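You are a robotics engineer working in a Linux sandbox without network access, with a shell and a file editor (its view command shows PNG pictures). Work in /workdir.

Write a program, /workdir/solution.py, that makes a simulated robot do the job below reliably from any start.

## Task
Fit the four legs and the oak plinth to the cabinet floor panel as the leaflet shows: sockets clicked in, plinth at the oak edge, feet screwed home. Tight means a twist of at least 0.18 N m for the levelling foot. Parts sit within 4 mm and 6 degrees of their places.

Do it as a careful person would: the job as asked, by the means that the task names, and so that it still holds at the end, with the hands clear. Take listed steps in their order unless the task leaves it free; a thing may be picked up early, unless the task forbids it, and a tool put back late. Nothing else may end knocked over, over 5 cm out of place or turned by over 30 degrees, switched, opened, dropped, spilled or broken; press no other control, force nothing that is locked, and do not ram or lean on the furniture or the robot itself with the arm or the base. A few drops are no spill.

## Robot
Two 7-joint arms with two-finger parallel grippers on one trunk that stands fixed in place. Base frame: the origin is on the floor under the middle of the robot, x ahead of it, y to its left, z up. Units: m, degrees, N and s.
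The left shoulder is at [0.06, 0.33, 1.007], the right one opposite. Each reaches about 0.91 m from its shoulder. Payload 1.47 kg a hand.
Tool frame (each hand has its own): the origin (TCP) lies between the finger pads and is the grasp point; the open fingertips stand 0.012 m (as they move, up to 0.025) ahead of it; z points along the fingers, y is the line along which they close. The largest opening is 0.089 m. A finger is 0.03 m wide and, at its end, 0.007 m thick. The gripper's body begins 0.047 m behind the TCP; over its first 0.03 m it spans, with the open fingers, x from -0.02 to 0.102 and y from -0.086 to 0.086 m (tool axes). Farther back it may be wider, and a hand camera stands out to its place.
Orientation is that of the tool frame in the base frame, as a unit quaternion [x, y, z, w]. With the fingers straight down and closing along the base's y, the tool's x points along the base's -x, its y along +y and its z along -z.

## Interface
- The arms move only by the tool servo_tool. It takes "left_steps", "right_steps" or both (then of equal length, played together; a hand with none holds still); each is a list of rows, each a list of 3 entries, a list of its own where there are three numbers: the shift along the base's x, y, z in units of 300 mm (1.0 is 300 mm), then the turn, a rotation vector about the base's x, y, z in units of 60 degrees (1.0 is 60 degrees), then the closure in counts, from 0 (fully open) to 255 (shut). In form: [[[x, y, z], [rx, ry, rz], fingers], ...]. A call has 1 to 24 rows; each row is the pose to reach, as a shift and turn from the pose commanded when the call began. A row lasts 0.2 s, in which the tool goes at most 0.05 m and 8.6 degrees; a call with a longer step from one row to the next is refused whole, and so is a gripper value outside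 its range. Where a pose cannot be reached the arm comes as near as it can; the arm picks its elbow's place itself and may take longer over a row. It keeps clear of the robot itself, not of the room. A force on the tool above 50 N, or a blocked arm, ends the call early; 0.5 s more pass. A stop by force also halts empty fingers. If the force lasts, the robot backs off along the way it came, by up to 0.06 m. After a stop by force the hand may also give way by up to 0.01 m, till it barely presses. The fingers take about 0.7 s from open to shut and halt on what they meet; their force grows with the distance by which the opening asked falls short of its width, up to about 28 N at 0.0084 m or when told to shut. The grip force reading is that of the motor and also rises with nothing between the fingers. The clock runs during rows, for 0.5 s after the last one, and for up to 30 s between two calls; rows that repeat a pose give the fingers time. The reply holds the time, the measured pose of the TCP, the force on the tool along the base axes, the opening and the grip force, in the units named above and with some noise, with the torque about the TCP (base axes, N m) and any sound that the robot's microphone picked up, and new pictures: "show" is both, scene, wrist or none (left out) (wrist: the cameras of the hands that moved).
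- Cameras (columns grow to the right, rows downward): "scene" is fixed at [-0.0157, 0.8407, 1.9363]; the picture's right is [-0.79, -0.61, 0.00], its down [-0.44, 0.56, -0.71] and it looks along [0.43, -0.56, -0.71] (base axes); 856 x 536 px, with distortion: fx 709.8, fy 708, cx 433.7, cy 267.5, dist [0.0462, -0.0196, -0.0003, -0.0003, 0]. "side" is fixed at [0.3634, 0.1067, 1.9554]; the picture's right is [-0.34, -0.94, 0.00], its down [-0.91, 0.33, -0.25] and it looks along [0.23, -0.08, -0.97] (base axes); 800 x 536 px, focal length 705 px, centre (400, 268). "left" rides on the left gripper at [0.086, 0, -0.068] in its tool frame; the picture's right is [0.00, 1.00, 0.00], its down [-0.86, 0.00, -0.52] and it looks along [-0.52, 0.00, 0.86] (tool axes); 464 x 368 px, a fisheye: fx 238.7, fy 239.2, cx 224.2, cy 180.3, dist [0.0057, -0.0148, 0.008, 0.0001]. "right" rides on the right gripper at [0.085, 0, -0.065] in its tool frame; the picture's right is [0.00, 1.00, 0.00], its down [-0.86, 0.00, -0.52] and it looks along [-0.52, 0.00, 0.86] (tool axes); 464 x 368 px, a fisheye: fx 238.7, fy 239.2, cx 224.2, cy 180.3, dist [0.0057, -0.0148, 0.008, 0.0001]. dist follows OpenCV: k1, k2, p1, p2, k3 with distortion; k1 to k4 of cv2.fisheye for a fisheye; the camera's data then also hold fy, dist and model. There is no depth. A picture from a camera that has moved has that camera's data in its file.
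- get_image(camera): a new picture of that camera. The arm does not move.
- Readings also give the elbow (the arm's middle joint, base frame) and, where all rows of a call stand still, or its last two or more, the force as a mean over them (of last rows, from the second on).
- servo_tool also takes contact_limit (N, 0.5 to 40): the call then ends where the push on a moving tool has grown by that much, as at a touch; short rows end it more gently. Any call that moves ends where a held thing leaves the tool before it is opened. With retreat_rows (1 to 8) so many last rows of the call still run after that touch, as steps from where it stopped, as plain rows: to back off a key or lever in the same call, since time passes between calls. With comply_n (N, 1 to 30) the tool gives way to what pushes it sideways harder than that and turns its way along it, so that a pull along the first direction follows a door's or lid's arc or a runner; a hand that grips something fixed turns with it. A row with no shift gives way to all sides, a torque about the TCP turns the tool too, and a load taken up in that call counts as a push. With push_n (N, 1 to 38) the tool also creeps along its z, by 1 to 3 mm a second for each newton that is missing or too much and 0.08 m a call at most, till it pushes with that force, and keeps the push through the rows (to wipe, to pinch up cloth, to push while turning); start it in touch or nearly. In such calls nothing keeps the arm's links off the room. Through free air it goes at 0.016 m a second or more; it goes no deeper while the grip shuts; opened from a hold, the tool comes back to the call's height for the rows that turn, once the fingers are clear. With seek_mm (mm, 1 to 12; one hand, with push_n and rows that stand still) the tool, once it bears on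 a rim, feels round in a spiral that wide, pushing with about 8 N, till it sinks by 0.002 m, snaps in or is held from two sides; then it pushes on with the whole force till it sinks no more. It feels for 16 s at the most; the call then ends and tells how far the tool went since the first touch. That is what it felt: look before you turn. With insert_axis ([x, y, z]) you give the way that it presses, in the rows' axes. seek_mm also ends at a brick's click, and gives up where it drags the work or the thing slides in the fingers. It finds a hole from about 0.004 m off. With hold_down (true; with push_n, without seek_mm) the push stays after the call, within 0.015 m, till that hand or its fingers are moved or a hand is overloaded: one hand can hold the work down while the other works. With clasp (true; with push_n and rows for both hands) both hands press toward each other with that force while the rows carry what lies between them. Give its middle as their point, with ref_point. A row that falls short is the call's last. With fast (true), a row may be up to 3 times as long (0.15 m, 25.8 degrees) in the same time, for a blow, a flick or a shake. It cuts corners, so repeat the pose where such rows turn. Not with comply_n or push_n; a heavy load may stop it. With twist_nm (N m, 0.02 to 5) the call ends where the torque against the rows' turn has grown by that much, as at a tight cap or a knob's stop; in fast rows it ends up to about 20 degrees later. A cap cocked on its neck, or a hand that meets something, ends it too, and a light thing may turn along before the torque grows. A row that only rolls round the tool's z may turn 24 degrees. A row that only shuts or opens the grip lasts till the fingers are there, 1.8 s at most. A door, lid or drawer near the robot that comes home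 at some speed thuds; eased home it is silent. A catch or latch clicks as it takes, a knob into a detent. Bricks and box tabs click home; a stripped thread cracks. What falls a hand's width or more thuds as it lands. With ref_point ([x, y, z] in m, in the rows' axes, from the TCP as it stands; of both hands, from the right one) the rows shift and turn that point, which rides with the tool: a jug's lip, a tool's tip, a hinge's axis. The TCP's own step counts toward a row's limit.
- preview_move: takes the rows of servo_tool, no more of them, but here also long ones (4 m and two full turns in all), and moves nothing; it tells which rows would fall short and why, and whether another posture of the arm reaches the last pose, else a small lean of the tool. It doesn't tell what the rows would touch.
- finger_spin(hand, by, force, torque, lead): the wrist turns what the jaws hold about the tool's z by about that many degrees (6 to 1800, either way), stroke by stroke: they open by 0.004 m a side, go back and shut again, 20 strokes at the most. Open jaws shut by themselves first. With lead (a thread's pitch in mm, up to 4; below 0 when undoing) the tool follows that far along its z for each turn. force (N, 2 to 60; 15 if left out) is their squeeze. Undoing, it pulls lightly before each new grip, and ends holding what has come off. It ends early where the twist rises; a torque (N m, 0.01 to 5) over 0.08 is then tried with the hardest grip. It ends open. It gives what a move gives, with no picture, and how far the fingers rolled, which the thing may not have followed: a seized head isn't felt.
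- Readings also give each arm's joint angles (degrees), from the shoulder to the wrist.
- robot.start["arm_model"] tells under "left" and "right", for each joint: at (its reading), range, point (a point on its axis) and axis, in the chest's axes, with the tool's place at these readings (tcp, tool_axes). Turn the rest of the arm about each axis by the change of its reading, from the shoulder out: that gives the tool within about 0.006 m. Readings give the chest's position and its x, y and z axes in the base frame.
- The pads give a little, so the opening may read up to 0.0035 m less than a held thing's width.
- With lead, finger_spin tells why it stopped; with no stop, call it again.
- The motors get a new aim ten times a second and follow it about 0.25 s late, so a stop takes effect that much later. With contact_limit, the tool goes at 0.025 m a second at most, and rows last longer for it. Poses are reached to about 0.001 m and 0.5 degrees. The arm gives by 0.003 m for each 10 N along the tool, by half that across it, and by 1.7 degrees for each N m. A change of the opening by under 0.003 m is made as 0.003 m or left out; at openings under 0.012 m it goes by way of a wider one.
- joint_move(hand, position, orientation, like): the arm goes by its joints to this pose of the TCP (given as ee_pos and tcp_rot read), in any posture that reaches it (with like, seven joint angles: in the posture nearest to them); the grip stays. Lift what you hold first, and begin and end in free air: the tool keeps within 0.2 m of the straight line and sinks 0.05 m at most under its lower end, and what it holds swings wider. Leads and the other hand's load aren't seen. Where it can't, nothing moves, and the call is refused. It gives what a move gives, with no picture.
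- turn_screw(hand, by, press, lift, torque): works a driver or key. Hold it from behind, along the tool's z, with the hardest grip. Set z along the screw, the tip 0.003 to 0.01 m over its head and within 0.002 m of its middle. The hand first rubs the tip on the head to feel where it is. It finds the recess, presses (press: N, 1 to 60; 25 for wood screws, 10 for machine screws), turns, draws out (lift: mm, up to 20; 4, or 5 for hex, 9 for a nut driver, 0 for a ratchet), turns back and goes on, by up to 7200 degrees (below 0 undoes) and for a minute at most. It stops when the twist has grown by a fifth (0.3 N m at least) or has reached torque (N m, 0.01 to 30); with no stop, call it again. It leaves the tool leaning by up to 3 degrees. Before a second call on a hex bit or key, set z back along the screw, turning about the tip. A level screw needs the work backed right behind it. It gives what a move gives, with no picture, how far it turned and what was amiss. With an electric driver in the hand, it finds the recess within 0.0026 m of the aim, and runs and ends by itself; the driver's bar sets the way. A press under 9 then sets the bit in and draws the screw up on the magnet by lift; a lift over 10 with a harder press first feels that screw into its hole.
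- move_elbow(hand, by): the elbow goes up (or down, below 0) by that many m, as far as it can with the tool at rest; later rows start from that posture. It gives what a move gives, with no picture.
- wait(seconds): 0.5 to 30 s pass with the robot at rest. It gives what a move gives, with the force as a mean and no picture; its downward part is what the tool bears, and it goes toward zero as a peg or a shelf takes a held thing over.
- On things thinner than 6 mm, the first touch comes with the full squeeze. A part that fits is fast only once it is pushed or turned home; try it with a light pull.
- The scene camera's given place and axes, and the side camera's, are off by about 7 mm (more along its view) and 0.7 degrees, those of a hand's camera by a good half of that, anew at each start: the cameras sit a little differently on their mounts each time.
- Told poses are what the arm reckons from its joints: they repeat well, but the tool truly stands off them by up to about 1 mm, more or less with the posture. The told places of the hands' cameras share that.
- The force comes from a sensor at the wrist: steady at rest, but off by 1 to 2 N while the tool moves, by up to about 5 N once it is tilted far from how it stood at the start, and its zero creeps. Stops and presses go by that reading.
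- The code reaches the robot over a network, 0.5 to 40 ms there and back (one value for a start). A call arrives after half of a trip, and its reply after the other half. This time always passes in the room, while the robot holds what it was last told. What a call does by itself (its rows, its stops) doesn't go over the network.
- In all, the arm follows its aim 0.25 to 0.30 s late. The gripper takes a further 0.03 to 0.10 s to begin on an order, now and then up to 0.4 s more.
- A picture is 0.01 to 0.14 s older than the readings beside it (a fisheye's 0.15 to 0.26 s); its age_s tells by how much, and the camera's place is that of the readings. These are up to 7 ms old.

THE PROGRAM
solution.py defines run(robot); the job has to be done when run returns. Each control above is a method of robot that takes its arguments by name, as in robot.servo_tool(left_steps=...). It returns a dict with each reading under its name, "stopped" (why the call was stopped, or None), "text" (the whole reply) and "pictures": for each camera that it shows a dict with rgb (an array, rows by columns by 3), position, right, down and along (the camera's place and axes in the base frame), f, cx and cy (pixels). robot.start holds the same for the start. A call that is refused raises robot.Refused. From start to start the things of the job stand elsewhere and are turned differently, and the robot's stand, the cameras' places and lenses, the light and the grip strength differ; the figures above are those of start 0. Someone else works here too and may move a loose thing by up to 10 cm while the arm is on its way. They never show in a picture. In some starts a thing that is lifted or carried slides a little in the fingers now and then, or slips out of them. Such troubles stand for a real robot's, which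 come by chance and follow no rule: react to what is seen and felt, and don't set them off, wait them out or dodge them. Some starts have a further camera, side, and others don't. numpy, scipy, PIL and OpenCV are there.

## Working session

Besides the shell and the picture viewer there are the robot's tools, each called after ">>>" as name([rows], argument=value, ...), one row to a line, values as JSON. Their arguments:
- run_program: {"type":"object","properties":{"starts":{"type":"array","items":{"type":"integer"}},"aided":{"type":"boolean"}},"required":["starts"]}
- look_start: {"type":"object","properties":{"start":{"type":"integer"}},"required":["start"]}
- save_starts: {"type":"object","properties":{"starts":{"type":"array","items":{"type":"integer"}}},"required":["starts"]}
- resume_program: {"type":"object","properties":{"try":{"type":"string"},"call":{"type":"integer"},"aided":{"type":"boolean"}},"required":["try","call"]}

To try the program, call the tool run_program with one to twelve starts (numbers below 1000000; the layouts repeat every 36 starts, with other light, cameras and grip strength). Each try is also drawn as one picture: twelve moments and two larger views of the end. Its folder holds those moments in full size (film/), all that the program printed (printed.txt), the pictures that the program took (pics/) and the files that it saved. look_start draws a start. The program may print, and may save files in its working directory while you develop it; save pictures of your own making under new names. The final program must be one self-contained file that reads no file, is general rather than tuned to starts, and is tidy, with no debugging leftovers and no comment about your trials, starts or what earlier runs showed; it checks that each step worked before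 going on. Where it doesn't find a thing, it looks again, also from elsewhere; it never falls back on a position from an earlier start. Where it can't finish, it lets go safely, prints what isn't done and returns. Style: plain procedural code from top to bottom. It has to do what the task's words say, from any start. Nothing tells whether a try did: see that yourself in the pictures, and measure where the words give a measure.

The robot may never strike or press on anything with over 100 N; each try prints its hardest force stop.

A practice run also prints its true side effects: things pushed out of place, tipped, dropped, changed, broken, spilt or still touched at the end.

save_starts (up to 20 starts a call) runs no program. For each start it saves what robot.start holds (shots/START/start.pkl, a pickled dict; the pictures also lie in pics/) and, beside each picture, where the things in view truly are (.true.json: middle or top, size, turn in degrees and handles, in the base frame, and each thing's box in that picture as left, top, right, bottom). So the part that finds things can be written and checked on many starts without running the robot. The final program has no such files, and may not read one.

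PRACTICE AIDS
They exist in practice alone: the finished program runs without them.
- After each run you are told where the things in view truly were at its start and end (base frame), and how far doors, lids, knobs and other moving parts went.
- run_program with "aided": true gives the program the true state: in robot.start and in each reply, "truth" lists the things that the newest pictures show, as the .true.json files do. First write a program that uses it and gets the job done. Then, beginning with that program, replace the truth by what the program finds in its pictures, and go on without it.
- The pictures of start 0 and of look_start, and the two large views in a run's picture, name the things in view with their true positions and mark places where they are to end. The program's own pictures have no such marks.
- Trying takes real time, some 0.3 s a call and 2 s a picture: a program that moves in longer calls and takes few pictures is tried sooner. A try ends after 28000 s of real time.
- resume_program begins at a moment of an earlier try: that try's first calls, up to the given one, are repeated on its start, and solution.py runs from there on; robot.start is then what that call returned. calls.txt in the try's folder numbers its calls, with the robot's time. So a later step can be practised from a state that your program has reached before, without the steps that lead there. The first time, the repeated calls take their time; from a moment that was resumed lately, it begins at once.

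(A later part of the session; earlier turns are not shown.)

```bash
cd /workdir; ls; wc -l dev/*.py solution.py; cat build.sh
```

```text
__pycache__
build.sh
dev
dev_bak_017
dev_bak_022
dev_bak_024
pics
runs
shots
solution.py
start0
tmp
    66 dev/base0.py
    66 dev/p0_dev.py
   267 dev/p1_geometry.py
   168 dev/p2_motion.py
    88 dev/p3_collect.py
    71 dev/p3_truth.py
   293 dev/p3a_pictures.py
   177 dev/p3b_looking.py
   147 dev/p3c_fallen.py
   503 dev/p4_steps.py
    12 dev/patch.py
    52 dev/x_data.py
    42 dev/x_drop.py
    36 dev/x_slip.py
  1622 solution.py
  3610 total
#!/bin/bash
# build.sh [resume state file]
cd /workdir
{ cat dev/p1_geometry.py; python3 -c "import sys; print('RESUME =', repr(open(sys.argv[1],'rb').read()) if sys.argv[1] else None)" "$1"; cat dev/p0_dev.py dev/p2_motion.py dev/p3a_pictures.py dev/p3c_fallen.py dev/p3b_looking.py dev/p4_steps.py; } > solution.py
python3 -m py_compile solution.py
```

```bash
cd /workdir; cat dev/p1_geometry.py dev/p0_dev.py dev/p2_motion.py
```

```text
"""Fit sockets, tubes, plinth and levelling feet to the cabinet floor panel, in the leaflet's order."""
from itertools import permutations, product

import cv2
import numpy as np
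from scipy import ndimage
from scipy.optimize import least_squares
from scipy.spatial import ConvexHull
from scipy.spatial.transform import Rotation

UP = np.array([0.0, 0.0, 1.0])
HANDS = ("left", "right")
SIDE = {"left": 1, "right": -1}
OTHER = {"left": "right", "right": "left"}

# The parts, in metres. Round ones are stacks of (radius, bottom, top) along their own axis.
SHAPES = {
    "socket": [(0.007, 0.0, 0.012), (0.0267, 0.012, 0.0165), (0.0205, 0.0165, 0.040)],
    "tube": [(0.0137, 0.0, 0.0015), (0.015, 0.0015, 0.076), (0.012, 0.076, 0.089), (0.0098, 0.089, 0.093)],
    "foot": [(0.0175, 0.0, 0.022), (0.0265, 0.022, 0.034)],
}
GRIP_WIDTH = {"socket": 0.041, "tube": 0.030, "foot": 0.053, "plinth": 0.016}
GRIP_HEIGHT = {"socket": 0.047, "tube": 0.062, "foot": 0.031, "plinth": 0.050}
SEAT = {"socket": -0.012, "tube": 0.006, "foot": 0.093}
FOOT_HOME = 0.085
LEAD_IN = {"socket": 0.012, "tube": 0.022, "foot": 0.006, "plinth": 0.059}
RISE = {"socket": 0.075, "tube": 0.070, "foot": 0.060, "plinth": 0.090}
LOOK_FROM = {"socket": 0.030, "tube": 0.062, "foot": 0.036, "plinth": 0.065}
WANTED = {"socket": 4, "tube": 4, "plinth": 1, "foot": 4}
PLAY = 0.020  # the fingers open this much wider than what they take
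ENOUGH_TWIST = 0.33
TRAVEL_HEIGHT = 0.22
TRAY_HEIGHT = 0.018
STAND_HEIGHT = 0.008

# Where the hands look from, round by round: how far ahead and aside of the shoulder, how far swung and how far tilted.
LOOKOUTS = [((0.53, 0.06, 0, 33), (0.53, -0.20, 0, 22)), ((0.55, 0.17, -35, 30), (0.58, -0.08, 40, 33)),
            ((0.52, -0.04, 0, 8), (0.60, -0.26, -25, 40))]

# The panel's frame: origin on its top face, x away from the oak edge.
PANEL_HALF = np.array([0.122, 0.150])
PANEL_THICK = 0.018
OAK_EDGE = 0.018
HOLES = np.array([[-0.060, 0.095, 0.0], [-0.060, -0.095, 0.0], [0.064, 0.095, 0.0], [0.064, -0.095, 0.0]])
HOLE_RADIUS = 0.0073
WORK_PLACE = np.array([0.63, -0.015])  # with the panel here, both hands reach every leg

# The plinth's frame: origin in the middle of the board's lower edge, x towards the rings.
BOARD_HALF = np.array([0.008, 0.150, 0.040])
RING_AHEAD = 0.041
RING_HEIGHTS = (0.040, 0.051)
RING_RADII = (0.016, 0.0205)

# For parts that have fallen: how they look and rest, and how they are pinched to be stood up
# (the point, the width there, and how far short of it the TCP may stay).
MIDDLE = {"socket": 0.020, "tube": 0.0465, "foot": 0.017, "plinth": 0.040}
TONE = {"socket": "black", "tube": "grey", "foot": "black", "plinth": "wooden"}
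RESTING_LEANS = {"socket": (0, 31, 104, 180), "tube": (0, 90, 180), "foot": (0, 68, 90, 180)}
PINCHES = {"socket": [(UP * 0.014, 0.053, 0.016), (UP * 0.034, 0.041, 0.020)],
           "tube": [(UP * z, 0.030, 0.024) for z in (0.045, 0.062, 0.025)],
           "foot": [(UP * 0.028, 0.053, 0.016), (UP * 0.004, 0.035, 0.020)],
           "plinth": [([RING_AHEAD, y, 0.0455], 0.041, 0.012) for y in HOLES[:2, 1]]}
TILTS = range(-45, 81, 5)

state = {}


class Trouble(Exception):
    """A step did not work; the message says what was seen or felt."""


class OutOfReach(Trouble):
    """An arm could not follow its path, though nothing was in its way."""


# ---------------------------------------------------------------- geometry

def unit(v):
    return v / (np.linalg.norm(v, axis=-1, keepdims=True) + 1e-12)


def turn_about(axis, degrees):
    return Rotation.from_rotvec(np.asarray(axis, float) * degrees, degrees=True).as_matrix()


def heading(v):
    return np.degrees(np.arctan2(v[1], v[0]))


def wrap(degrees):
    return (degrees + 180.0) % 360.0 - 180.0


def stance_at(point, azimuth, tilt=0.0, roll=0.0):
    """A stance is a hand's pose: x, y, z of the TCP, the side its camera is on, how far it points to that side
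    (the tilt) and how far to the left of it (the roll)."""
    return np.array([*point, azimuth, tilt, roll], float)


def axes_of(stance):
    (ca, ct, cr), (sa, st, sr) = np.cos(np.radians(stance[3:])), np.sin(np.radians(stance[3:]))
    ahead, left, up = np.array([[ca, sa, 0.0], [-sa * cr, ca * cr, sr], [sa * sr, -ca * sr, cr]])
    return np.column_stack([ct * ahead + st * up, -left, st * ahead - ct * up])


def stance_of(hand, position, axes):
    ahead = bearing(hand, position)
    azimuth = ahead + wrap(heading(axes[:, 1]) + 90.0 - ahead)
    level = stance_at(position, azimuth, 0.0, -np.degrees(np.arcsin(axes[2, 1])))
    along = axes[:, 2] @ axes_of(level)
    return stance_at(position, azimuth, np.degrees(np.arctan2(along[0], along[2])), level[5])


def shifted(stance, shift):
    return stance + [*shift, 0.0, 0.0, 0.0]


def raised(stance, height):
    return shifted(stance, UP * height)


def drawn_off(stance, distance):
    """Up from a stance; where the hand is rolled, up along its fingers."""
    return shifted(stance, -distance * axes_of(stance * [1, 1, 1, 1, 0, 1])[:, 2])


def thing(kind, place, axes=None):
    return {"kind": kind, "place": np.array(place, float), "axes": np.eye(3) if axes is None else axes}


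def to_world(item, points):
    return np.asarray(points, float) @ item["axes"].T + item["place"]


def to_local(item, points):
    return (np.asarray(points, float) - item["place"]) @ item["axes"]


def middle_of(part):
    return to_world(part, UP * MIDDLE[part["kind"]])


def lying(kind, middle, axes):
    return thing(kind, middle - axes[:, 2] * MIDDLE[kind], axes)


def lean_of(part):
    return np.degrees(np.arccos(np.clip(part["axes"][2, 2], -1, 1)))


def in_hand(part, position, axes):
    """A part's pose in the frame of a hand."""
    return thing(part["kind"], (part["place"] - position) @ axes, axes.T @ part["axes"])


def out_of_hand(part, position, axes):
    return thing(part["kind"], position + axes @ part["place"], axes @ part["axes"])


def carried(stance, before, after):
    """A stance, moved along with a thing that has shifted and turned on the table."""
    turn = wrap(heading(after["axes"][:, 0]) - heading(before["axes"][:, 0]))
    return stance_at(to_world(after, to_local(before, stance[:3])), stance[3] + turn, *stance[4:])


def shoulder(hand):
    return np.array(state["robot"].start["arm_model"][hand]["point"][0]) + state["last"]["chest position"]


def bearing(hand, point):
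    return heading(point - shoulder(hand))


def wrist_point(hand, stance):
    """Where the wrist is, from the shoulder."""
    along = axes_of(stance)[:, 2]
    flange = stance[:3] - 0.247 * along - shoulder(hand)
    forearm = unit(unit(flange) - 0.45 * UP)
    return flange - 0.076 * unit(forearm - (forearm @ along) * along)


def spare_reach(hand, stance):
    return 0.648 - np.linalg.norm(wrist_point(hand, stance))


def wrist_bend(hand, stance):
    """About how far the tool points below the line of the forearm; the wrist may flip where this is nought."""
    wrist, along = wrist_point(hand, stance), axes_of(stance)[:, 2]
    span = np.linalg.norm(wrist)
    sag = np.arccos(np.clip((span ** 2 + 0.351 ** 2 - 0.298 ** 2) / (2 * span * 0.351), -1, 1)) - np.arcsin(wrist[2] / span)
    return 77.2 - np.degrees(sag + np.arctan2(along @ unit(wrist * [1, 1, 0]), -along[2]))


def hand_boxes(opening):
    """The hand as boxes in the tool frame: rows of x0, x1, y0, y1, z0, z1."""
    half = opening / 2
    tip = -0.030 + np.sqrt(0.055 ** 2 - (half - 0.009) ** 2)
    finger = [(-0.016, 0.016, half, half + 0.008, tip - 0.020, tip),
              (-0.016, 0.016, half, half + 0.014, tip - 0.040, tip - 0.020),
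              (-0.016, 0.016, half, half + 0.024, tip - 0.054, tip - 0.040),
              (-0.018, 0.018, half, half + 0.034, tip - 0.070, tip - 0.054),
              (-0.018, 0.018, half, half + 0.042, -0.100, tip - 0.070)]
    body = [(-0.022, 0.022, -0.053, 0.053, -0.075, -0.047), (-0.030, 0.030, -0.053, 0.053, -0.110, -0.075),
            (-0.040, 0.040, -0.056, 0.056, -0.290, -0.110), (-0.056, -0.033, -0.023, 0.023, -0.122, -0.078),
            (0.070, 0.102, -0.016, 0.016, -0.100, -0.053), (0.040, 0.082, -0.006, 0.006, -0.150, -0.095)]
    mirrored = [(a, b, -d, -c, e, f) for a, b, c, d, e, f in finger]
    return np.array(finger + mirrored + body)


def hand_points(opening):
    key = round(float(opening), 3)
    if key not in state["hand points"]:
        clouds = []
        for box in hand_boxes(key):
            lines = [np.linspace(a, b, int(np.ceil((b - a) / 0.012)) + 1) for a, b in box.reshape(3, 2)]
            grid = np.stack(np.meshgrid(*lines, indexing="ij"), -1).reshape(-1, 3)
            clouds.append(grid[((grid == box[0::2]) | (grid == box[1::2])).any(1)])
        state["hand points"][key] = np.vstack(clouds)
    return state["hand points"][key]


def outside(excess):
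    """Signed distance to a solid, from how far the points exceed each of its half sizes."""
    return np.linalg.norm(np.maximum(excess, 0), axis=-1) + np.minimum(excess.max(-1), 0)


def distance_to(item, points):
    local = to_local(item, points)
    if item["kind"] in SHAPES:
        radial = np.hypot(local[:, 0], local[:, 1])
        return np.min([outside(np.column_stack([radial - r, np.abs(local[:, 2] - (a + b) / 2) - (b - a) / 2]))
                       for r, a, b in SHAPES[item["kind"]]], axis=0)
    if item["kind"] == "panel":
        return outside(np.abs(local + UP * PANEL_THICK / 2) - [*PANEL_HALF, PANEL_THICK / 2])
    if item["kind"] == "plinth":
        board = outside(np.abs(local - UP * BOARD_HALF[2]) - BOARD_HALF)
        local[:, 1] = np.abs(local[:, 1])
        ring = outside(np.abs(local - [0.034, HOLES[0, 1], np.mean(RING_HEIGHTS)]) - [0.028, 0.021, 0.006])
        return np.minimum(board, ring)
    return outside(np.abs(local) - item["half"])


def top_of(item):
    return item["place"][2] + {"socket": 0.05, "tube": 0.10, "foot": 0.05, "plinth": 0.10}.get(item["kind"], 0.02)


def clearance(stance, opening, obstacles):
    """The least distance, up to 0.03 m, of a hand from the table and the obstacles; less is needed from flat ones."""
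    points = hand_points(opening) @ axes_of(stance).T + stance[:3]
    least = min(0.03, 2.5 * (points[:, 2].min() - state["table"]))
    for item in obstacles:
        near = points[points[:, 2] < top_of(item) + 0.03]
        if item["kind"] in SHAPES:
            near = near[np.abs(near[:, :2] - item["place"][:2]).max(1) < 0.13]
        if len(near):
            least = min(least, distance_to(item, near).min() * (1.0 if item["kind"] in WANTED else 2.5))
    return least


def hands_gap(stance_a, opening_a, stance_b, opening_b):
    points = (hand_points(opening_a) @ axes_of(stance_a).T + stance_a[:3] - stance_b[:3]) @ axes_of(stance_b)
    points = points[np.linalg.norm(points, axis=1) < 0.25]
    boxes = hand_boxes(opening_b)
    middle, half = (boxes[:, 1::2] + boxes[:, 0::2]) / 2, (boxes[:, 1::2] - boxes[:, 0::2]) / 2
    return outside(np.abs(points[:, None] - middle) - half).min()


import pickle, time, os, sys
np.set_printoptions(precision=4, suppress=True, linewidth=220)
DEV = {"n": 0, "calls": 0, "log": open("log.txt", "w"), "truth": [], "stop": 99}
NAMES = {"leg socket": "socket", "leg tube": "tube", "levelling foot": "foot", "oak plinth": "plinth", "cabinet floor panel": "panel"}
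HALF = {"socket": 0.020, "tube": 0.0465, "foot": 0.017, "panel": -0.009, "plinth": 0.04}


def log(*a):
    print(*a, file=DEV["log"], flush=True)


def trace(rows, options):
    r = state["last"]
    DEV["calls"] += 1
    extra = [l[:90] for l in r["text"].split("\n") if not l.startswith(("time", "left_", "right_", "chest", "left joints allow", "right joints allow", "truth", "stopped"))]
    options = " ".join("%s=%s" % (k[:4], v) for k, v in options.items() if k != "insert_axis") if isinstance(options, dict) else options
    for h in rows:
        log("  #%d t=%.1f %s n=%d" % (DEV["calls"], r["time"], h[0].upper(), len(rows[h])), "[%.4f %.4f %.4f %.1f %.1f %.1f]" % tuple(here(h)), "F", r[h + "_wrist_force"], "Tz", r[h + "_ft_torque"][2], "w", r[h + "_grip_width"], "g", r[h + "_grip_force"], options or "", "STOP " + r["stopped"].replace("stopped in ", "").replace("the force on the tool changed by as much as was asked", "touch").split("; the commanded")[0] if r["stopped"] else "", extra or "", "q", " ".join("%.0f" % a for a in r[h + "_joint angles"]))


def true_thing(t):
    kind = NAMES.get(t["name"], t["name"])
    axes = turn_about(UP, t["yaw"] + 90 if kind == "plinth" else wrap(2 * (t["yaw"] + 90)) / 2 if kind == "panel" else 0)
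    return dict(thing(kind, np.array(t["centre"]) - UP * HALF.get(kind, 0) - (0.028 * axes[:, 0] if kind == "plinth" else 0), axes), tilt=t["tilt"], centre=np.array(t["centre"]))


def keep(view, reply):
    DEV["calls"] += 2
    DEV["n"] += 1
    hand, tag = view["hand"], sys._getframe(2).f_code.co_name
    tag = {"look_over_table": "survey", "look_round": "round" if state["cameras set"] else "cal", "look_for_part": "part"}.get(tag, tag)
    pic = dict(view, tcp=state["last"][hand + "_ee_pos"], quat=state["last"][hand + "_tcp_rot"], width=view["opening"], truth=reply.get("truth") or [], tag=tag, world={k: state.get(k) for k in ("panel", "loose", "fitted", "held", "table", "mount", "white")})
    pickle.dump(pic, open("v_%03d_%s_%s.pkl" % (DEV["n"], hand[0], tag), "wb"))
    log("  #%d picture %d %s %s" % (DEV["calls"], DEV["n"], hand, tag))
    now = [true_thing(t) for t in pic["truth"]]
    DEV["truth"] = now + (DEV["truth"] if tag in ("survey", "cal", "look_closer") else [])
    for t in now:
        if t["tilt"] > 5 and t["kind"] in HALF:
            log("TILTED", t["kind"], t["centre"], t["tilt"])
    if view["load"]:
        for t in now:
            if t["kind"] == view["load"]["kind"] and np.linalg.norm(t["place"] - view["load"]["place"]) < 0.04:
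                log("INHAND", t["kind"], np.round(1000 * (t["place"] - view["load"]["place"]), 1), t["tilt"])


def report(what, item, good, share):
    c = [t for t in DEV["truth"] if t["kind"] == item["kind"]]
    t = min(c, key=lambda t: np.linalg.norm(t["place"] - item["place"])) if c else None
    log("SEEN", what, item["kind"], item["place"], "%.1f" % heading(item["axes"][:, 0]), good, "%.2f" % share, *(["err", np.round(1000 * (item["place"] - t["place"]), 1), "%.1f" % wrap(heading(item["axes"][:, 0]) - heading(t["axes"][:, 0]))] if t and what not in ("guess", "stray") else []))
    if what in ("guess", "stray") and c:
        centre = to_world(item, [0.028 * (item["kind"] == "plinth"), 0, HALF[item["kind"]]])
        t = min(c, key=lambda t: np.linalg.norm(t["centre"] - centre))
        log("  STRAYERR", what, np.round(1000 * (centre - t["centre"]), 1), "lean %.0f/%d" % (lean_of(item), t["tilt"]))


def checkpoint(tag):
    log("CHECKPOINT", tag, DEV["calls"])
    pickle.dump({k: v for k, v in state.items() if k not in ("robot", "last", "hand points")}, open("state_%s_%d.pkl" % (tag, DEV["calls"]), "wb"))


def resumed():
    if RESUME:
        state.update(pickle.loads(RESUME))
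    return bool(RESUME)


# ---------------------------------------------------------------- moving

def reading(hand, name):
    return np.array(state["last"][f"{hand}_{name}"])


def pose(hand):
    return reading(hand, "ee_pos"), Rotation.from_quat(reading(hand, "tcp_rot")).as_matrix()


def here(hand):
    return stance_of(hand, *pose(hand))


def rows_for(hand, stances):
    position, axes = pose(hand)
    return [[((s[:3] - position) / 0.3).tolist(),
             (Rotation.from_matrix(axes_of(s) @ axes.T).as_rotvec(degrees=True) / 60.0).tolist(),
             state["fingers"][hand]] for s in stances]


def still_rows(hand, count):
    return [[[0.0] * 3, [0.0] * 3, state["fingers"][hand]]] * count


def play(rows, **options):
    """Run rows, given by hand; returns why they stopped, or None."""
    state["last"] = state["robot"].servo_tool(**{f"{hand}_steps": r for hand, r in rows.items()}, **options)
    trace(rows, options)  # DEV
    state["snapped"] |= "snap" in state["last"]["text"].partition("heard")[2]
    for hand, part in state["held"].items():
        if part and reading(hand, "grip_width") < part["width"] - 0.007:
            state["held"][hand], state["last at"][part["kind"]] = None, reading(hand, "ee_pos")
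            raise Trouble(f"the {part['kind']} slipped out of the {hand} hand")
    return state["last"]["stopped"]


def path(start, goals, step):
    stances = []
    for goal in goals:
        change = goal - start
        if np.abs(change * [1000, 1000, 1000, 1, 1, 1]).max() < 3 and goal is not goals[-1]:
            continue
        count = int(np.ceil(max(np.linalg.norm(change[:3]) / step, np.abs(change[3:]).sum() / 8.2, 1.0)))
        stances += [start + change * k / count for k in range(1, count + 1)] + [goal]
        start = goal
    return stances[:-1]


def move(hand, *goals, step=0.045, opening=None):
    """Go through free air by way of the goals."""
    if opening is not None:
        state["fingers"][hand] = closure(opening)
    stances = path(here(hand), goals, step)
    for k in range(0, len(stances), 23):
        end = stances[k:k + 23][-1]
        stopped = play({hand: rows_for(hand, stances[k:k + 23])})
        if not stopped and np.linalg.norm(here(hand)[:3] - end[:3]) > 0.003:
            stopped = play({hand: still_rows(hand, 1)})
        error = here(hand) - end
        if stopped:
            raise Trouble(f"the {hand} hand was stopped: {stopped}")
        if np.linalg.norm(error[:3]) > 0.015 or np.linalg.norm(wrap(error[3:])) > 4.0:
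            raise OutOfReach(f"the {hand} hand fell short of its way")


def settle(hand, goal):
    """Take out what is left of a move's error."""
    for _ in range(2):
        if np.linalg.norm(here(hand)[:3] - goal[:3]) > 0.0008:
            play({hand: rows_for(hand, path(here(hand), [goal], 0.01) + [goal])})


def feel(hand, goal, limit=5.0):
    """Go slowly to the goal; returns whether a touch stopped the hand short of it."""
    stopped = play({hand: rows_for(hand, path(here(hand), [goal], 0.01)[:24])}, contact_limit=limit)
    return np.linalg.norm(here(hand)[:3] - goal[:3]) > (0.003 if stopped else 0.010)


def press(hand, force, rows, **options):
    """Push down. The arm yields outwards under a load, so the push is aimed a little inwards."""
    inward = unit((shoulder(hand) - here(hand)[:3]) * [1, 1, 0])
    axis = -UP if "seek_mm" in options else unit(0.3 * inward - UP)
    play({hand: still_rows(hand, rows)}, push_n=force, insert_axis=axis.tolist(), **options)


def closure(opening):
    return int(np.clip(round(255 * (1 - opening / 0.0888)), 0, 255))


def set_fingers(hand, opening):
    state["fingers"][hand] = closure(opening)
    play({hand: still_rows(hand, 1)})
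    return reading(hand, "grip_width")


def within_reach(hand, stance):
    """The stance, drawn in towards the shoulder as far as need be."""
    inward = unit((shoulder(hand) - stance[:3]) * [1, 1, 0])
    for _ in range(40):
        if spare_reach(hand, stance) > 0.008:
            break
        stance = shifted(stance, 0.005 * inward)
    return stance


def aloft(hand, stance):
    return within_reach(hand, raised(stance, max(0.0, state["table"] + TRAVEL_HEIGHT - stance[2])))


def parking(hand):
    place = shoulder(hand) + [0.52, 0.10 * SIDE[hand], 0.0]
    return stance_at(place, bearing(hand, place))


def lift_elbow(hand):
    """Bring the elbow back on top if it has swung aside, so that the shoulder stays in the middle of its range."""
    aside = np.cross(unit(wrist_point(hand, here(hand)) * [1, 1, 0]), UP) @ (reading(hand, "elbow") - shoulder(hand))
    if abs(aside) > 0.11:
        state["last"] = state["robot"].move_elbow(hand=hand, by=0.3)
        trace({hand: []}, "elbow %.2f" % aside)  # DEV


def unfold(hand):
    """Go by the joints to the parking place, with the elbow up and the wrist in the middle of its range."""
    goal = parking(hand)
    state["last"] = state["robot"].joint_move(
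        hand=hand, position=goal[:3].tolist(), orientation=Rotation.from_matrix(axes_of(goal)).as_quat().tolist(),
        like=[-goal[3], 10, 0, 95, 0, 85, 0])
    trace({hand: []}, "joint_move")  # DEV


def cross(hand, goal, opening=None):
    """Go over everything on the table to the goal. An arm that has wound itself up on the way is unfolded."""
    try:
        move(hand, aloft(hand, here(hand)), aloft(hand, goal), goal, opening=opening)
        lift_elbow(hand)
        if -60 < reading(hand, "joint angles")[0] < 110:
            return
        move(hand, aloft(hand, goal))
    except OutOfReach:
        if here(hand)[2] < state["table"] + TRAVEL_HEIGHT - 0.03:
            raise
    log("JOINT LIMIT")  # DEV
    unfold(hand)
    move(hand, aloft(hand, goal), goal)


def can_visit(hand, *goals):
    """Whether the arm can go over the table to each of the goals in turn."""
    park(OTHER[hand])
    stops = [here(hand), aloft(hand, here(hand))] + [s for goal in goals for s in (aloft(hand, goal), goal, aloft(hand, goal))]
    stances = [a + (b - a) * k / 3 for a, b in zip(stops, stops[1:-1]) for k in (1, 2, 3)]
    reply = state["robot"].preview_move(**{f"{hand}_steps": rows_for(hand, stances)})
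    DEV["calls"] += 1; log("PREVIEW", hand, *goals, reply["text"])  # DEV
    return "fall short" not in reply["text"]


def park(hand):
    if np.linalg.norm(here(hand)[:3] - parking(hand)[:3]) > 0.02:
        cross(hand, parking(hand))


def travel(hand, goal, opening=None):
    park(OTHER[hand])
    cross(hand, goal, opening)
```

```bash
cd /workdir; cat dev/p3a_pictures.py dev/p3c_fallen.py
```

```text
# ---------------------------------------------------------------- reading pictures

def project(view, points, mount=None):
    """Pixels of points in a hand's picture, with the camera's mount put right."""
    mount = state["mount"][view["hand"]] if mount is None else mount
    told = np.column_stack([view["right"], view["down"], view["along"]])
    local = ((points - view["position"]) @ told - mount[:3]) @ Rotation.from_rotvec(mount[3:]).as_matrix()
    radial = np.hypot(local[..., 0], local[..., 1]) + 1e-12
    angle = np.minimum(np.arctan2(radial, local[..., 2]), 1.5)
    bent = angle * np.polyval([*view["dist"][::-1], 1.0], angle ** 2)
    return local[..., :2] * (bent / radial)[..., None] * [view["f"], view["fy"]] + [view["cx"], view["cy"]]


def sample(image, pixels, beyond=0.0):
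    return ndimage.map_coordinates(image, [pixels[..., 1], pixels[..., 0]], order=1, cval=beyond)


def ramp(values, low, high):
    return np.clip((values - low) / (high - low), 0.0, 1.0)


def whitest(views):
    """The colour that white has in these pictures."""
    colours = np.vstack([view["rgb"][:int(view["cy"] + 0.5 * view["fy"])].reshape(-1, 3) for view in views])
    white = np.median(colours[colours[:, 2] >= np.percentile(colours[:, 2], 96)], axis=0) + 1.0
    return white / white.mean()


def tones(view):
    """Maps of a picture: how black, pale or green each pixel is, and a signal for each kind of edge."""
    if "tones" not in view:
        balanced = view["rgb"] / state["white"][view["hand"]]
        red, green, blue = np.moveaxis(ndimage.gaussian_filter(balanced, (0.6, 0.6, 0)), 2, 0)
        total = red + green + blue + 40.0
        warm, leafy = (red - blue) / total, ramp((green - red) / total, 0.025, 0.05)
        wood = np.percentile(total[warm >= min(0.08, warm.max())], 70)
        colourful = np.maximum(warm, 1.6 * (green - red) / total)
        view["tones"] = {
            "black": ramp(total / wood, 0.75, 0.50) * ramp(warm, 0.11, 0.06) * (1 - leafy),
            "pale": ramp(total / wood, 0.30, 0.50) * ramp(warm, 0.07, 0.03) * (1 - leafy),
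            "green": leafy,
            "wooden": ramp(warm, 0.02, 0.05),
            "thin": ramp(total / ndimage.grey_closing(total, 9), 0.9, 0.6),
            "white edge": 3.0 * blue / wood,
            "hole edge": -3.0 * blue / wood,
            "black edge": -3.0 * (np.sqrt(np.maximum(1.5 * green - 0.5 * blue, 0) / wood + 0.02) + colourful),
            "grey edge": -4.0 * colourful,
            "oak edge": 3.0 * red / wood,
        }
    return view["tones"]


def circle(radius, height, middle=(0.0, 0.0), count=40):
    angles = np.arange(count + 1) * 2 * np.pi / count
    return np.column_stack([middle[0] + radius * np.cos(angles), middle[1] + radius * np.sin(angles), 0 * angles + height])


def box_corners(low, high):
    return np.array([(x, y, z) for x in (low[0], high[0]) for y in (low[1], high[1]) for z in (low[2], high[2])])


def lumps(item):
    """A thing as clouds of points whose hulls make it up."""
    if item["kind"] in SHAPES:
        clouds = [np.vstack([circle(r, a), circle(r, b)]) for r, a, b in SHAPES[item["kind"]]]
    elif item["kind"] == "plinth":
        thick, long, high = BOARD_HALF
        clouds = [box_corners((-thick, y, 0), (thick, y + long / 6, 2 * high)) for y in np.arange(-6, 6) * long / 6]
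        for y in (HOLES[0, 1], HOLES[1, 1]):
            rims = np.stack([circle(r, z, (RING_AHEAD, y), 20) for r in RING_RADII for z in RING_HEIGHTS], axis=1)
            clouds += [rims[k:k + 2].reshape(-1, 3) for k in range(20)]
            clouds.append(box_corners((thick, y - 0.017, RING_HEIGHTS[0] - 0.012), (0.023, y + 0.017, RING_HEIGHTS[1] + 0.012)))
    else:
        clouds = [box_corners((x, y, -PANEL_THICK), (x + PANEL_HALF[0], y + PANEL_HALF[1], 0))
                  for x in (-PANEL_HALF[0], 0) for y in (-PANEL_HALF[1], 0)]
    return [to_world(item, cloud) for cloud in clouds]


def paint(view, clouds):
    """A mask of the clouds' hulls, three times as fine as the picture."""
    mask = np.zeros(3 * np.array(view["rgb"].shape[:2]), np.uint8)
    for cloud in clouds:
        hull = cv2.convexHull(np.round(16 * (3 * project(view, cloud) + 1)).astype(np.int32))
        cv2.fillConvexPoly(mask, hull, 1, shift=4)
    return mask


def cover(view, things):
    """The mask of what the things, the hand itself and its load hide in a picture."""
    if "own" not in view:
        position, axes = view["tool"]
        fingers = [box_corners(b[0::2], b[1::2]) @ axes.T + position for b in hand_boxes(view["opening"])[:10]]
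        own = cv2.dilate(paint(view, fingers + (lumps(view["load"]) if view["load"] else [])), np.ones((31, 31), np.uint8))
        rows, columns = np.indices(own.shape) / 3
        own[(rows > view["cy"] + 0.55 * view["fy"]) | (np.hypot(columns - view["cx"], rows - view["cy"]) > 1.02 * view["f"])] = 1
        view["own"] = own
    return view["own"] | paint(view, [cloud for item in things for cloud in lumps(item)])


def is_free(mask, pixels):
    return sample(mask, 3 * pixels + 1, beyond=1) == 0


def outlines(item, eye):
    """The lines that may bound a thing, in its own frame: pairs of an edge kind and points that run counter-clockwise."""
    eye, kind = to_local(item, eye), item["kind"]
    if kind in SHAPES:
        lines = []
        for r, a, b in SHAPES[kind][kind != "tube":]:
            lines += [circle(r, a), circle(r, b)]
            spread = np.degrees(np.arccos(min(r / np.hypot(*eye[:2]), 1.0)))
            for side in (1, -1):
                foot = r * turn_about(UP, heading(eye) + side * spread)[:, 0]
                lines.append(np.linspace(foot + UP * a, foot + UP * b, int((b - a) / 0.004) + 2)[::side])
        return [("grey edge" if kind == "tube" else "black edge", line) for line in lines]
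    if kind == "plinth":
        thick, long, high = BOARD_HALF
        lines = [("oak edge", np.linspace([s * thick, -s * long, 2 * high], [s * thick, s * long, 2 * high], 80)[3:-3])
                 for s in (1, -1) if s * eye[0] < thick]
        return lines + [("black edge", circle(r, z, (RING_AHEAD, y))[::way]) for y in HOLES[:2, 1]
                        for z in RING_HEIGHTS for r, way in zip(RING_RADII, (-1, 1))]
    (x, y), front = PANEL_HALF, OAK_EDGE - PANEL_HALF[0]
    corners = np.array([[front, y, 0], [front, -y, 0], [x, -y, 0], [x, y, 0], [front, y, 0]])
    lines = [("white edge", np.linspace(a, b, 40)[1:-1]) for k, (a, b) in enumerate(zip(corners, corners[1:]))
             if k == 0 or np.cross(b - a, eye - a)[2] > 0]
    for leg, hole in enumerate(HOLES):
        if ("socket", leg) in state["fitted"]:
            socket = thing("socket", hole + UP * SEAT["socket"])
            lines += [(edge, line + socket["place"]) for edge, line in outlines(socket, eye)]
        else:
            lines.append(("hole edge", circle(HOLE_RADIUS, 0.0, hole, 16)))
    return lines


def drop(signal, across):
    profile = sample(signal, across, np.nan)
    return np.nan_to_num(profile[:, :-4] - profile[:, 4:])


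def find_edges(view, item, others, reach):
    """Look for a thing's edges within some pixels of where they should be.

    Returns the outline's points in the thing's frame, their normals in the picture, the pixels at which an edge
    was found, and whether one was."""
    mask = cover(view, others + ([] if item["kind"] == "panel" else [item]))
    steps = np.arange(-reach - 1.0, reach + 1.1, 0.5)
    found = []
    for edge, line in outlines(item, view["position"]):
        pixels = project(view, to_world(item, line))
        normals = unit(np.gradient(pixels, axis=0))[:, ::-1] * [-1, 1]
        probes = (0.8, 2.0, 4.0) if edge in ("black edge", "grey edge", "oak edge") else (-3.0, 0.0, 4.0)
        seen = np.all([is_free(mask, pixels + probe * normals) for probe in probes], axis=0)
        line, pixels, normals = line[seen], pixels[seen], normals[seen]
        across = pixels[:, None] + steps[:, None] * normals[:, None]
        fall = drop(tones(view)[edge], across)
        if edge == "grey edge":
            fall += 0.4 * np.abs(drop(tones(view)["white edge"], across))
        best = np.argmax((fall * (1 - 0.5 * np.abs(steps[2:-2]) / reach))[:, 1:-1], axis=1) + 1
        before, peak, after = (fall[np.arange(len(best)), best + k] for k in (-1, 0, 1))
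        offset = steps[2:-2][best] + 0.25 * (after - before) / np.maximum(2 * peak - before - after, np.abs(after - before) + 1e-9)
        found.append((line, normals, pixels + offset[:, None] * normals, peak > 0.07))
    return [np.concatenate(column) for column in zip(*found)]


def displaced(item, change):
    """The thing, shifted by x, y, z and turned about the upright."""
    return dict(item, place=item["place"] + change[:3], axes=turn_about(UP, change[3]) @ item["axes"])


def misfit(view, item, edges, mount=None):
    points, normals, pixels, found = edges
    return ((project(view, to_world(item, points), mount) - pixels) * normals).sum(1)[found]


def refine(item, views, others, reaches=(6.0, 3.0, 2.0), height=False):
    """Fit a thing to its edges in the pictures; returns it, with the number of points that fit and their share."""
    free = np.array([1.0, 1.0, height, 0.0 if item["kind"] in SHAPES else 400.0]) * 0.001
    for reach in reaches:
        seats = fitted_parts(panel=item) if item["kind"] == "panel" else []
        edges = [find_edges(view, item, others + seats, reach) for view in views]

        def residuals(change):
            moved = displaced(item, change[:4] * free)
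            return np.concatenate([misfit(v, moved, e) - change[4] for v, e in zip(views, edges)] + [change * [0.1, 0.1, 0.1, 0.1, 3.0]])

        fit = least_squares(residuals, np.zeros(5), loss="cauchy", f_scale=reach / 4)
        item = displaced(item, fit.x[:4] * free)
    good = int((np.abs(fit.fun[:-5]) < 1.3).sum())
    return item, good, good / max(sum(len(e[0]) for e in edges), 1)


def fit_mounts(views):
    """Work out how the hands' cameras really sit, along with the panel's place, from several views of the panel."""
    for reach in (10.0, 6.0, 3.0, 2.0):
        panel = state["panel"]
        edges = [find_edges(view, panel, state["loose"] + fitted_parts(), reach) for view in views]
        before = np.concatenate([state["mount"][hand] for hand in HANDS])

        def residuals(values):
            mounts, moved = dict(zip(HANDS, values[:12].reshape(2, 6))), displaced(panel, values[12:16] * [1, 1, 1, 400])
            return np.concatenate([misfit(v, moved, e, mounts[v["hand"]]) - values[16] for v, e in zip(views, edges)] + [values[:12] * 100])

        fit = least_squares(residuals, np.r_[before, np.zeros(5)], loss="cauchy", f_scale=reach / 4, x_scale=0.001)
        state["mount"] = dict(zip(HANDS, fit.x[:12].reshape(2, 6)))
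        state["panel"] = displaced(panel, fit.x[12:16] * [1, 1, 1, 400])
    state["table"] = state["panel"]["place"][2] - PANEL_THICK
    return np.mean(np.abs(fit.fun) < 1.0)


def table_grid(step):
    """Points that span the part of the table within the arms' reach."""
    ahead = shoulder("left")[0]
    return np.stack(np.meshgrid(np.arange(0.36, 1.02, step) + ahead, np.arange(-0.68, 0.68, step), [0.0], indexing="ij"), -1)[:, :, 0]


def seen_as(views, tone, points, things=()):
    """For each picture: a tone at the points, and whether they are in plain view."""
    for view in views:
        pixels = project(view, points)
        yield sample(tones(view)[tone], pixels), is_free(cover(view, things), pixels)


def search_panel(views, heights):
    """Where the panel's white face fits the pictures best, as seen from above."""
    step, best = 0.006, (-np.inf, None)
    grid = table_grid(step)
    patch = np.stack(np.meshgrid(*[np.arange(-36, 37) * step] * 2, [0.0], indexing="ij"), -1)[:, :, 0]
    for height in heights:
        pale, seen = np.array(list(zip(*seen_as(views, "pale", grid + UP * height))))
        picture = (((2 * pale - 1) * seen).sum(0) / np.maximum(seen.sum(0), 1)).astype(np.float32)
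        for turn in range(-45, 46, 3):
            local = patch @ turn_about(UP, turn)
            gap = outside(np.abs(local[..., :2] - [OAK_EDGE / 2, 0]) - PANEL_HALF + [OAK_EDGE / 2, 0])
            inside, around = (gap < 0) * (1.0 + 2 * (gap > -0.03)), (gap > 0) & (gap < 0.02)
            score = cv2.filter2D(picture, -1, inside / inside.sum() - 0.5 * around / around.sum(), borderType=cv2.BORDER_CONSTANT)
            if score.max() > best[0]:
                best = (score.max(), thing("panel", grid.reshape(-1, 3)[score.argmax()] + UP * height, turn_about(UP, turn)))
    return best[1]


def search(views, tone, height, inside, around, things, least=0.45):
    """Places on the table, best first, where a pattern shows: the tone at the points inside and not at those around.

    The points are given along the line of sight, across it, and up from the height."""
    places = table_grid(0.004).reshape(-1, 3) + UP * height
    places = places[np.max([value * free for value, free in seen_as(views, tone, places[:, None] + inside[::9], things)], axis=(0, 2)) > 0.6]
    total, weight = np.zeros((2, len(places)))
    for view in views:
        away = unit((places - view["position"]) * [1, 1, 0])
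        points = places[:, None] + np.vstack([inside, around]) @ np.stack([away, np.cross(UP, away), 0 * away + UP], axis=1)
        value, free = next(seen_as([view], tone, points, things))
        groups = [(value[:, k] * free[:, k]).sum(1) / np.maximum(free[:, k].sum(1), 1) for k in (np.s_[:len(inside)], np.s_[len(inside):])]
        trust = np.minimum(free[:, :len(inside)].mean(1), free[:, len(inside):].mean(1)) ** 2 * (0.4 / np.linalg.norm(places - view["position"], axis=1)) ** 4
        total += trust * (groups[0] - groups[1])
        weight += trust
    score, peaks = total / (weight + 0.04), []
    while len(score) and score.max() > least and len(peaks) < 16:
        peaks.append(places[score.argmax()])
        if state.get("verbose"): print("   peak", tone, peaks[-1], score.max(), weight[score.argmax()])  # DEV
        score[np.linalg.norm(places - peaks[-1], axis=1) < 0.03] = 0.0
    return peaks


def search_round(views, kind, things):
    (wide, low, high), (top, _, height) = max(SHAPES[kind]), SHAPES[kind][-1]
    levels = np.linspace(low + 0.004, min(high, height), 6)
    inside = np.vstack([[0, 0, height], circle(0.75 * top, height, count=12), [[0, s * 0.6 * wide, z] for z in levels for s in (-1, 0, 1)]])
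    around = [[0, s * (wide + 0.006), z] for z in levels[::1 if kind == "tube" else 5] for s in (-1, 1)]
    around = np.vstack([around, circle(wide + 0.007, height, count=16)[[0, 1, 2, 14, 15]], circle(wide + 0.007, SHAPES[kind][kind == "socket"][1], count=16)[6:11]])
    base = state["table"] + (TRAY_HEIGHT + SEAT["socket"] if kind == "socket" else 0.0)
    parts = []
    for place in search(views, "pale" if kind == "tube" else "black", base, inside, around, things):
        green, free = np.array(list(zip(*seen_as(views, "green", circle(0.034, state["table"] + TRAY_HEIGHT, place)))))
        if kind == "tube" or (kind == "socket") == ((green * free).sum() > 0.3 * free.sum()):
            parts.append(thing(kind, place))
    return parts


def search_plinth(views, things):
    """The plinth is known by its two rings, the right way apart, with dark brackets on the board's side."""
    level = np.mean(RING_HEIGHTS)
    band = circle(np.mean(RING_RADII), level, count=16)
    around = np.vstack([circle(0.006, level, count=8), circle(0.027, level, count=8)])
    plinths = []
    for a, b in permutations(search(views, "thin", state["table"] + STAND_HEIGHT, band, around, things, 0.2), 2):
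        if abs(np.linalg.norm(a - b) - 2 * HOLES[0, 1]) < 0.012:
            axes = turn_about(UP, heading(a - b) - 90)
            plinth = thing("plinth", (a + b) / 2 - RING_AHEAD * axes[:, 0], axes)
            brackets = to_world(plinth, [[x, y + d, RING_HEIGHTS[1]] for x in (0.012, 0.016) for y in HOLES[:2, 1] for d in (-0.006, 0, 0.006)])
            plinths.append((sum((value * free).sum() for value, free in seen_as(views, "black", brackets)), plinth))
    return [plinth for _, plinth in sorted(plinths, key=lambda pair: -pair[0])[:3]]




# ---------------------------------------------------------------- reading pictures of parts that lie anyhow

def edge_nearness(view):
    """For eight directions: how near each pixel is to an edge that runs that way."""
    if "nearness" not in view:
        colour = np.log(ndimage.gaussian_filter(view["rgb"] / state["white"][view["hand"]], (0.9, 0.9, 0)) + 15.0)
        colour = colour + 2.0 * (colour - colour.mean(2, keepdims=True))
        down, right = np.gradient(colour, axis=(0, 1))
        slopes = np.array([np.linalg.norm(np.cos(a) * down - np.sin(a) * right, axis=2) for a in np.arange(8) * np.pi / 8])
        slopes = np.maximum(slopes - np.roll(slopes, 4, axis=0), 0.0).astype(np.float32)
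        view["nearness"] = np.mean([[cv2.dilate(slope / (slope + 0.04), np.ones((size, size))) for slope in slopes]
                                    for size in (1, 3, 7, 15)], axis=0)
    return view["nearness"]


def note_grey(view):
    """A tube is as pale as the panel, but darker."""
    maps, panel = tones(view), paint(view, lumps(state["panel"]))[1::3, 1::3]
    white = np.median(np.r_[maps["white edge"][panel > 0], 0.1])
    maps["grey"] = maps["pale"] * ramp(maps["white edge"] * cv2.dilate(panel, np.ones((3, 3))) / white, 0.92, 0.76)


def ridges(kind):
    """Points along the edges of a part's hull, from its middle, with each edge's direction and its two faces' normals."""
    if kind == "plinth":
        corners, step = box_corners(-BOARD_HALF, BOARD_HALF), 0.025
    else:
        corners, step = np.vstack([circle(r, z - MIDDLE[kind], count=16)[1:] for r, *ends in SHAPES[kind] for z in ends]), 0.010
    hull, rows = ConvexHull(corners), []
    for face, neighbours in enumerate(hull.neighbors):
        for k, other in enumerate(neighbours):
            normals = hull.equations[[face, other], :3]
            if face < other and normals[0] @ normals[1] < 0.999:
                a, b = corners[np.delete(hull.simplices[face], k)]
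                pieces = max(round(np.linalg.norm(b - a) / step), 1)
                rows += [[a + (b - a) * (n + 0.5) / pieces, unit(b - a), *normals] for n in range(pieces)]
    return np.moveaxis(rows, 1, 0)


def innards(kind):
    """Points within a part, from its middle."""
    if kind == "plinth":
        return np.array([[0.0, y, z] for y in (-0.135, -0.055, 0.0, 0.055, 0.135) for z in (-0.028, 0.0, 0.028)])
    return np.vstack([circle(0.7 * r, z - MIDDLE[kind], count=4)[1:]
                      for r, a, b in SHAPES[kind] for z in np.arange(a + 0.003, b, 0.012)])


def pick(image, pixels, *layer):
    columns, rows = np.moveaxis(np.clip(np.round(pixels).astype(int), 0, np.array(image.shape[:-3:-1]) - 1), -1, 0)
    return image[(*layer, rows, columns)]


def likeness(kind, model, pictures, middles, axes):
    """How well each of many poses of a part agrees with the pictures' edges and tones; 1 at best."""
    (points, directions, left, right), inner = model
    on_edge, edge_weight, in_tone, tone_weight = np.zeros((4, len(middles)))
    for view, trust in pictures:
        sight = np.einsum("nji,nj->ni", axes, view["position"] - middles)[:, None] - points
        faces_seen = sum(np.einsum("nmi,mi->nm", sight, normals) > 0 for normals in (left, right))
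        which, ridge = np.nonzero(faces_seen > 0 if kind == "plinth" else faces_seen == 1)
        pieces = np.array([points[ridge], points[ridge] + 0.002 * directions[ridge]])
        pixels, onward = project(view, np.einsum("nij,knj->kni", axes[which], pieces) + middles[which])
        way = np.round(np.arctan2(*(onward - pixels).T[::-1]) * 8 / np.pi).astype(int) % 8
        weights = pick(trust, pixels) / np.bincount(which)[which]
        on_edge += np.bincount(which, weights * pick(edge_nearness(view), pixels, way))
        edge_weight += np.bincount(which, weights)
        pixels = project(view, np.einsum("nij,mj->nmi", axes, inner) + middles[:, None])
        in_tone += (pick(trust, pixels) * pick(tones(view)[TONE[kind]], pixels)).mean(1)
        tone_weight += pick(trust, pixels).mean(1)
    return on_edge / (edge_weight + 0.1) + 0.5 * (in_tone / (tone_weight + 0.1) - 1.0)


def unrest(kind, points, middles, axes):
    """What speaks against a part's resting in each of many poses: it is sunk in, afloat or off balance."""
    points = np.einsum("nij,mj->nmi", axes, points) + middles[:, None]
    supports = [state["panel"], *state["fixtures"].values()] if kind in SHAPES else [state["panel"]]
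    gaps = [distance_to(item, points.reshape(-1, 3)).reshape(points.shape[:2]) for item in supports]
    gap = np.min([points[..., 2] - state["table"], *gaps], axis=(0, 2))
    if kind == "plinth":
        return 0.15 * ramp(-gap, 0.003, 0.008)
    leans = np.degrees(np.arccos(np.clip(axes[:, 2, 2:], -1, 1)))
    return 0.08 * ramp(np.abs(gap), 0.002, 0.008) + 0.04 * ramp(np.abs(leans - RESTING_LEANS[kind]).min(1), 2.0, 12.0)


def right_way_round(plinth, pictures):
    """The board looks the same four ways round; the rings tell which it is."""
    def rings_seen(item):
        board, rings = lumps(item)[:12], lumps(item)[12:]
        total = -1000.0 * (lean_of(item) > 115 or np.vstack(rings)[:, 2].min() < state["table"] - 0.015)
        for view, trust in pictures:
            hidden = paint(view, board) * (to_local(item, view["position"])[0] < 0)
            total += ((tones(view)["black"] - 0.4) * trust)[(paint(view, rings) > hidden)[1::3, 1::3]].sum()
        return total

    flips = [plinth["axes"] * signs for signs in ((1, 1, 1), (1, -1, -1), (-1, 1, -1), (-1, -1, 1))]
    return max((lying("plinth", middle_of(plinth), axes) for axes in flips), key=rings_seen)


def fit_anyhow(kind, views, near, spread, known):
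    """The pose, within some way of a place, in which a part agrees best with the pictures, and how well it does.

    Many random poses are improved by random steps, and the worst of them are given up round by round."""
    model, random = (ridges(kind), innards(kind)), np.random.default_rng(len(views))
    pictures = [(view, np.pad(cover(view, known)[4:-3:3, 4:-3:3] == 0, 1) * (0.35 / np.linalg.norm(view["position"] - near)) ** 2)
                for view in views]
    many, stride = (3000, [0.008, 0.008, 0.008, 5, 3, 15]) if kind == "plinth" else (600, [0.008, 0.008, 0.008, 20, 0, 15])

    def poses(values):
        """From x, y, the gap under the part, its turn, pitch and lean."""
        axes = Rotation.from_euler("ZXY", values[:, 3:], degrees=True).as_matrix()
        depth = (axes[:, 2] @ model[0][0].T).min(1)
        return np.column_stack([values[:, :2], state["table"] - 0.003 + np.abs(values[:, 2]) - depth]), axes

    def rate(values):
        astray = np.maximum(np.abs(values[:, :2] - near[:2]).max(1) - spread, 0.0)
        return likeness(kind, model, pictures, *poses(values)) - unrest(kind, model[0][0], *poses(values)) - 2.0 * astray

    values = random.uniform(-1, 1, (8 * many, 6)) * [spread, spread, near[2] - state["table"] + 0.01, 180, stride[4], 180]
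    values[:, :2] += near[:2]
    scores = np.concatenate([rate(batch) for batch in np.split(values, 8)])
    for kept in np.geomspace(many / 6, 2, 25).astype(int):
        values = values[np.argsort(-scores)[:kept]]
        steps = random.normal(size=(min(many // kept, 150), kept, 6)) * stride
        steps *= np.linspace(0, 1, len(steps))[:, None, None] * (random.random(steps.shape) < 0.6)
        tried = rate((values + steps).reshape(-1, 6)).reshape(-1, kept)
        values, scores = values + steps[tried.argmax(0), np.arange(kept)], tried.max(0)
    (middle,), (axes,) = poses(values[[scores.argmax()]])
    part = lying(kind, middle, axes)
    if kind == "plinth":
        return right_way_round(part, pictures), scores.max()
    return lying(kind, middle, np.eye(3)) if lean_of(part) < 12 else part, scores.max()


def search_anyhow(kind, views, known):
    """Poses in which a part may lie, best first, each with how well it agrees with the pictures."""
    for view in views:
        note_grey(view)
    if kind == "plinth":
        near = state["last at"].get(kind, state["panel"]["place"])
        return [fit_anyhow(kind, views, np.r_[near[:2], state["table"] + 0.05], 0.2 if kind in state["last at"] else 0.5, known)]
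    places = []
    for height in (0.016, 0.036, 0.10):
        peaks = search(views, TONE[kind], state["table"] + height, circle(0.008, 0, count=8), circle(0.055, 0, count=12), known)
        places += [peak for peak in peaks if all(np.linalg.norm(peak - place) > 0.035 for place in places)][:4]
    return sorted((fit_anyhow(kind, views, place, 0.03, known) for place in places), key=lambda fit: -fit[1])
```

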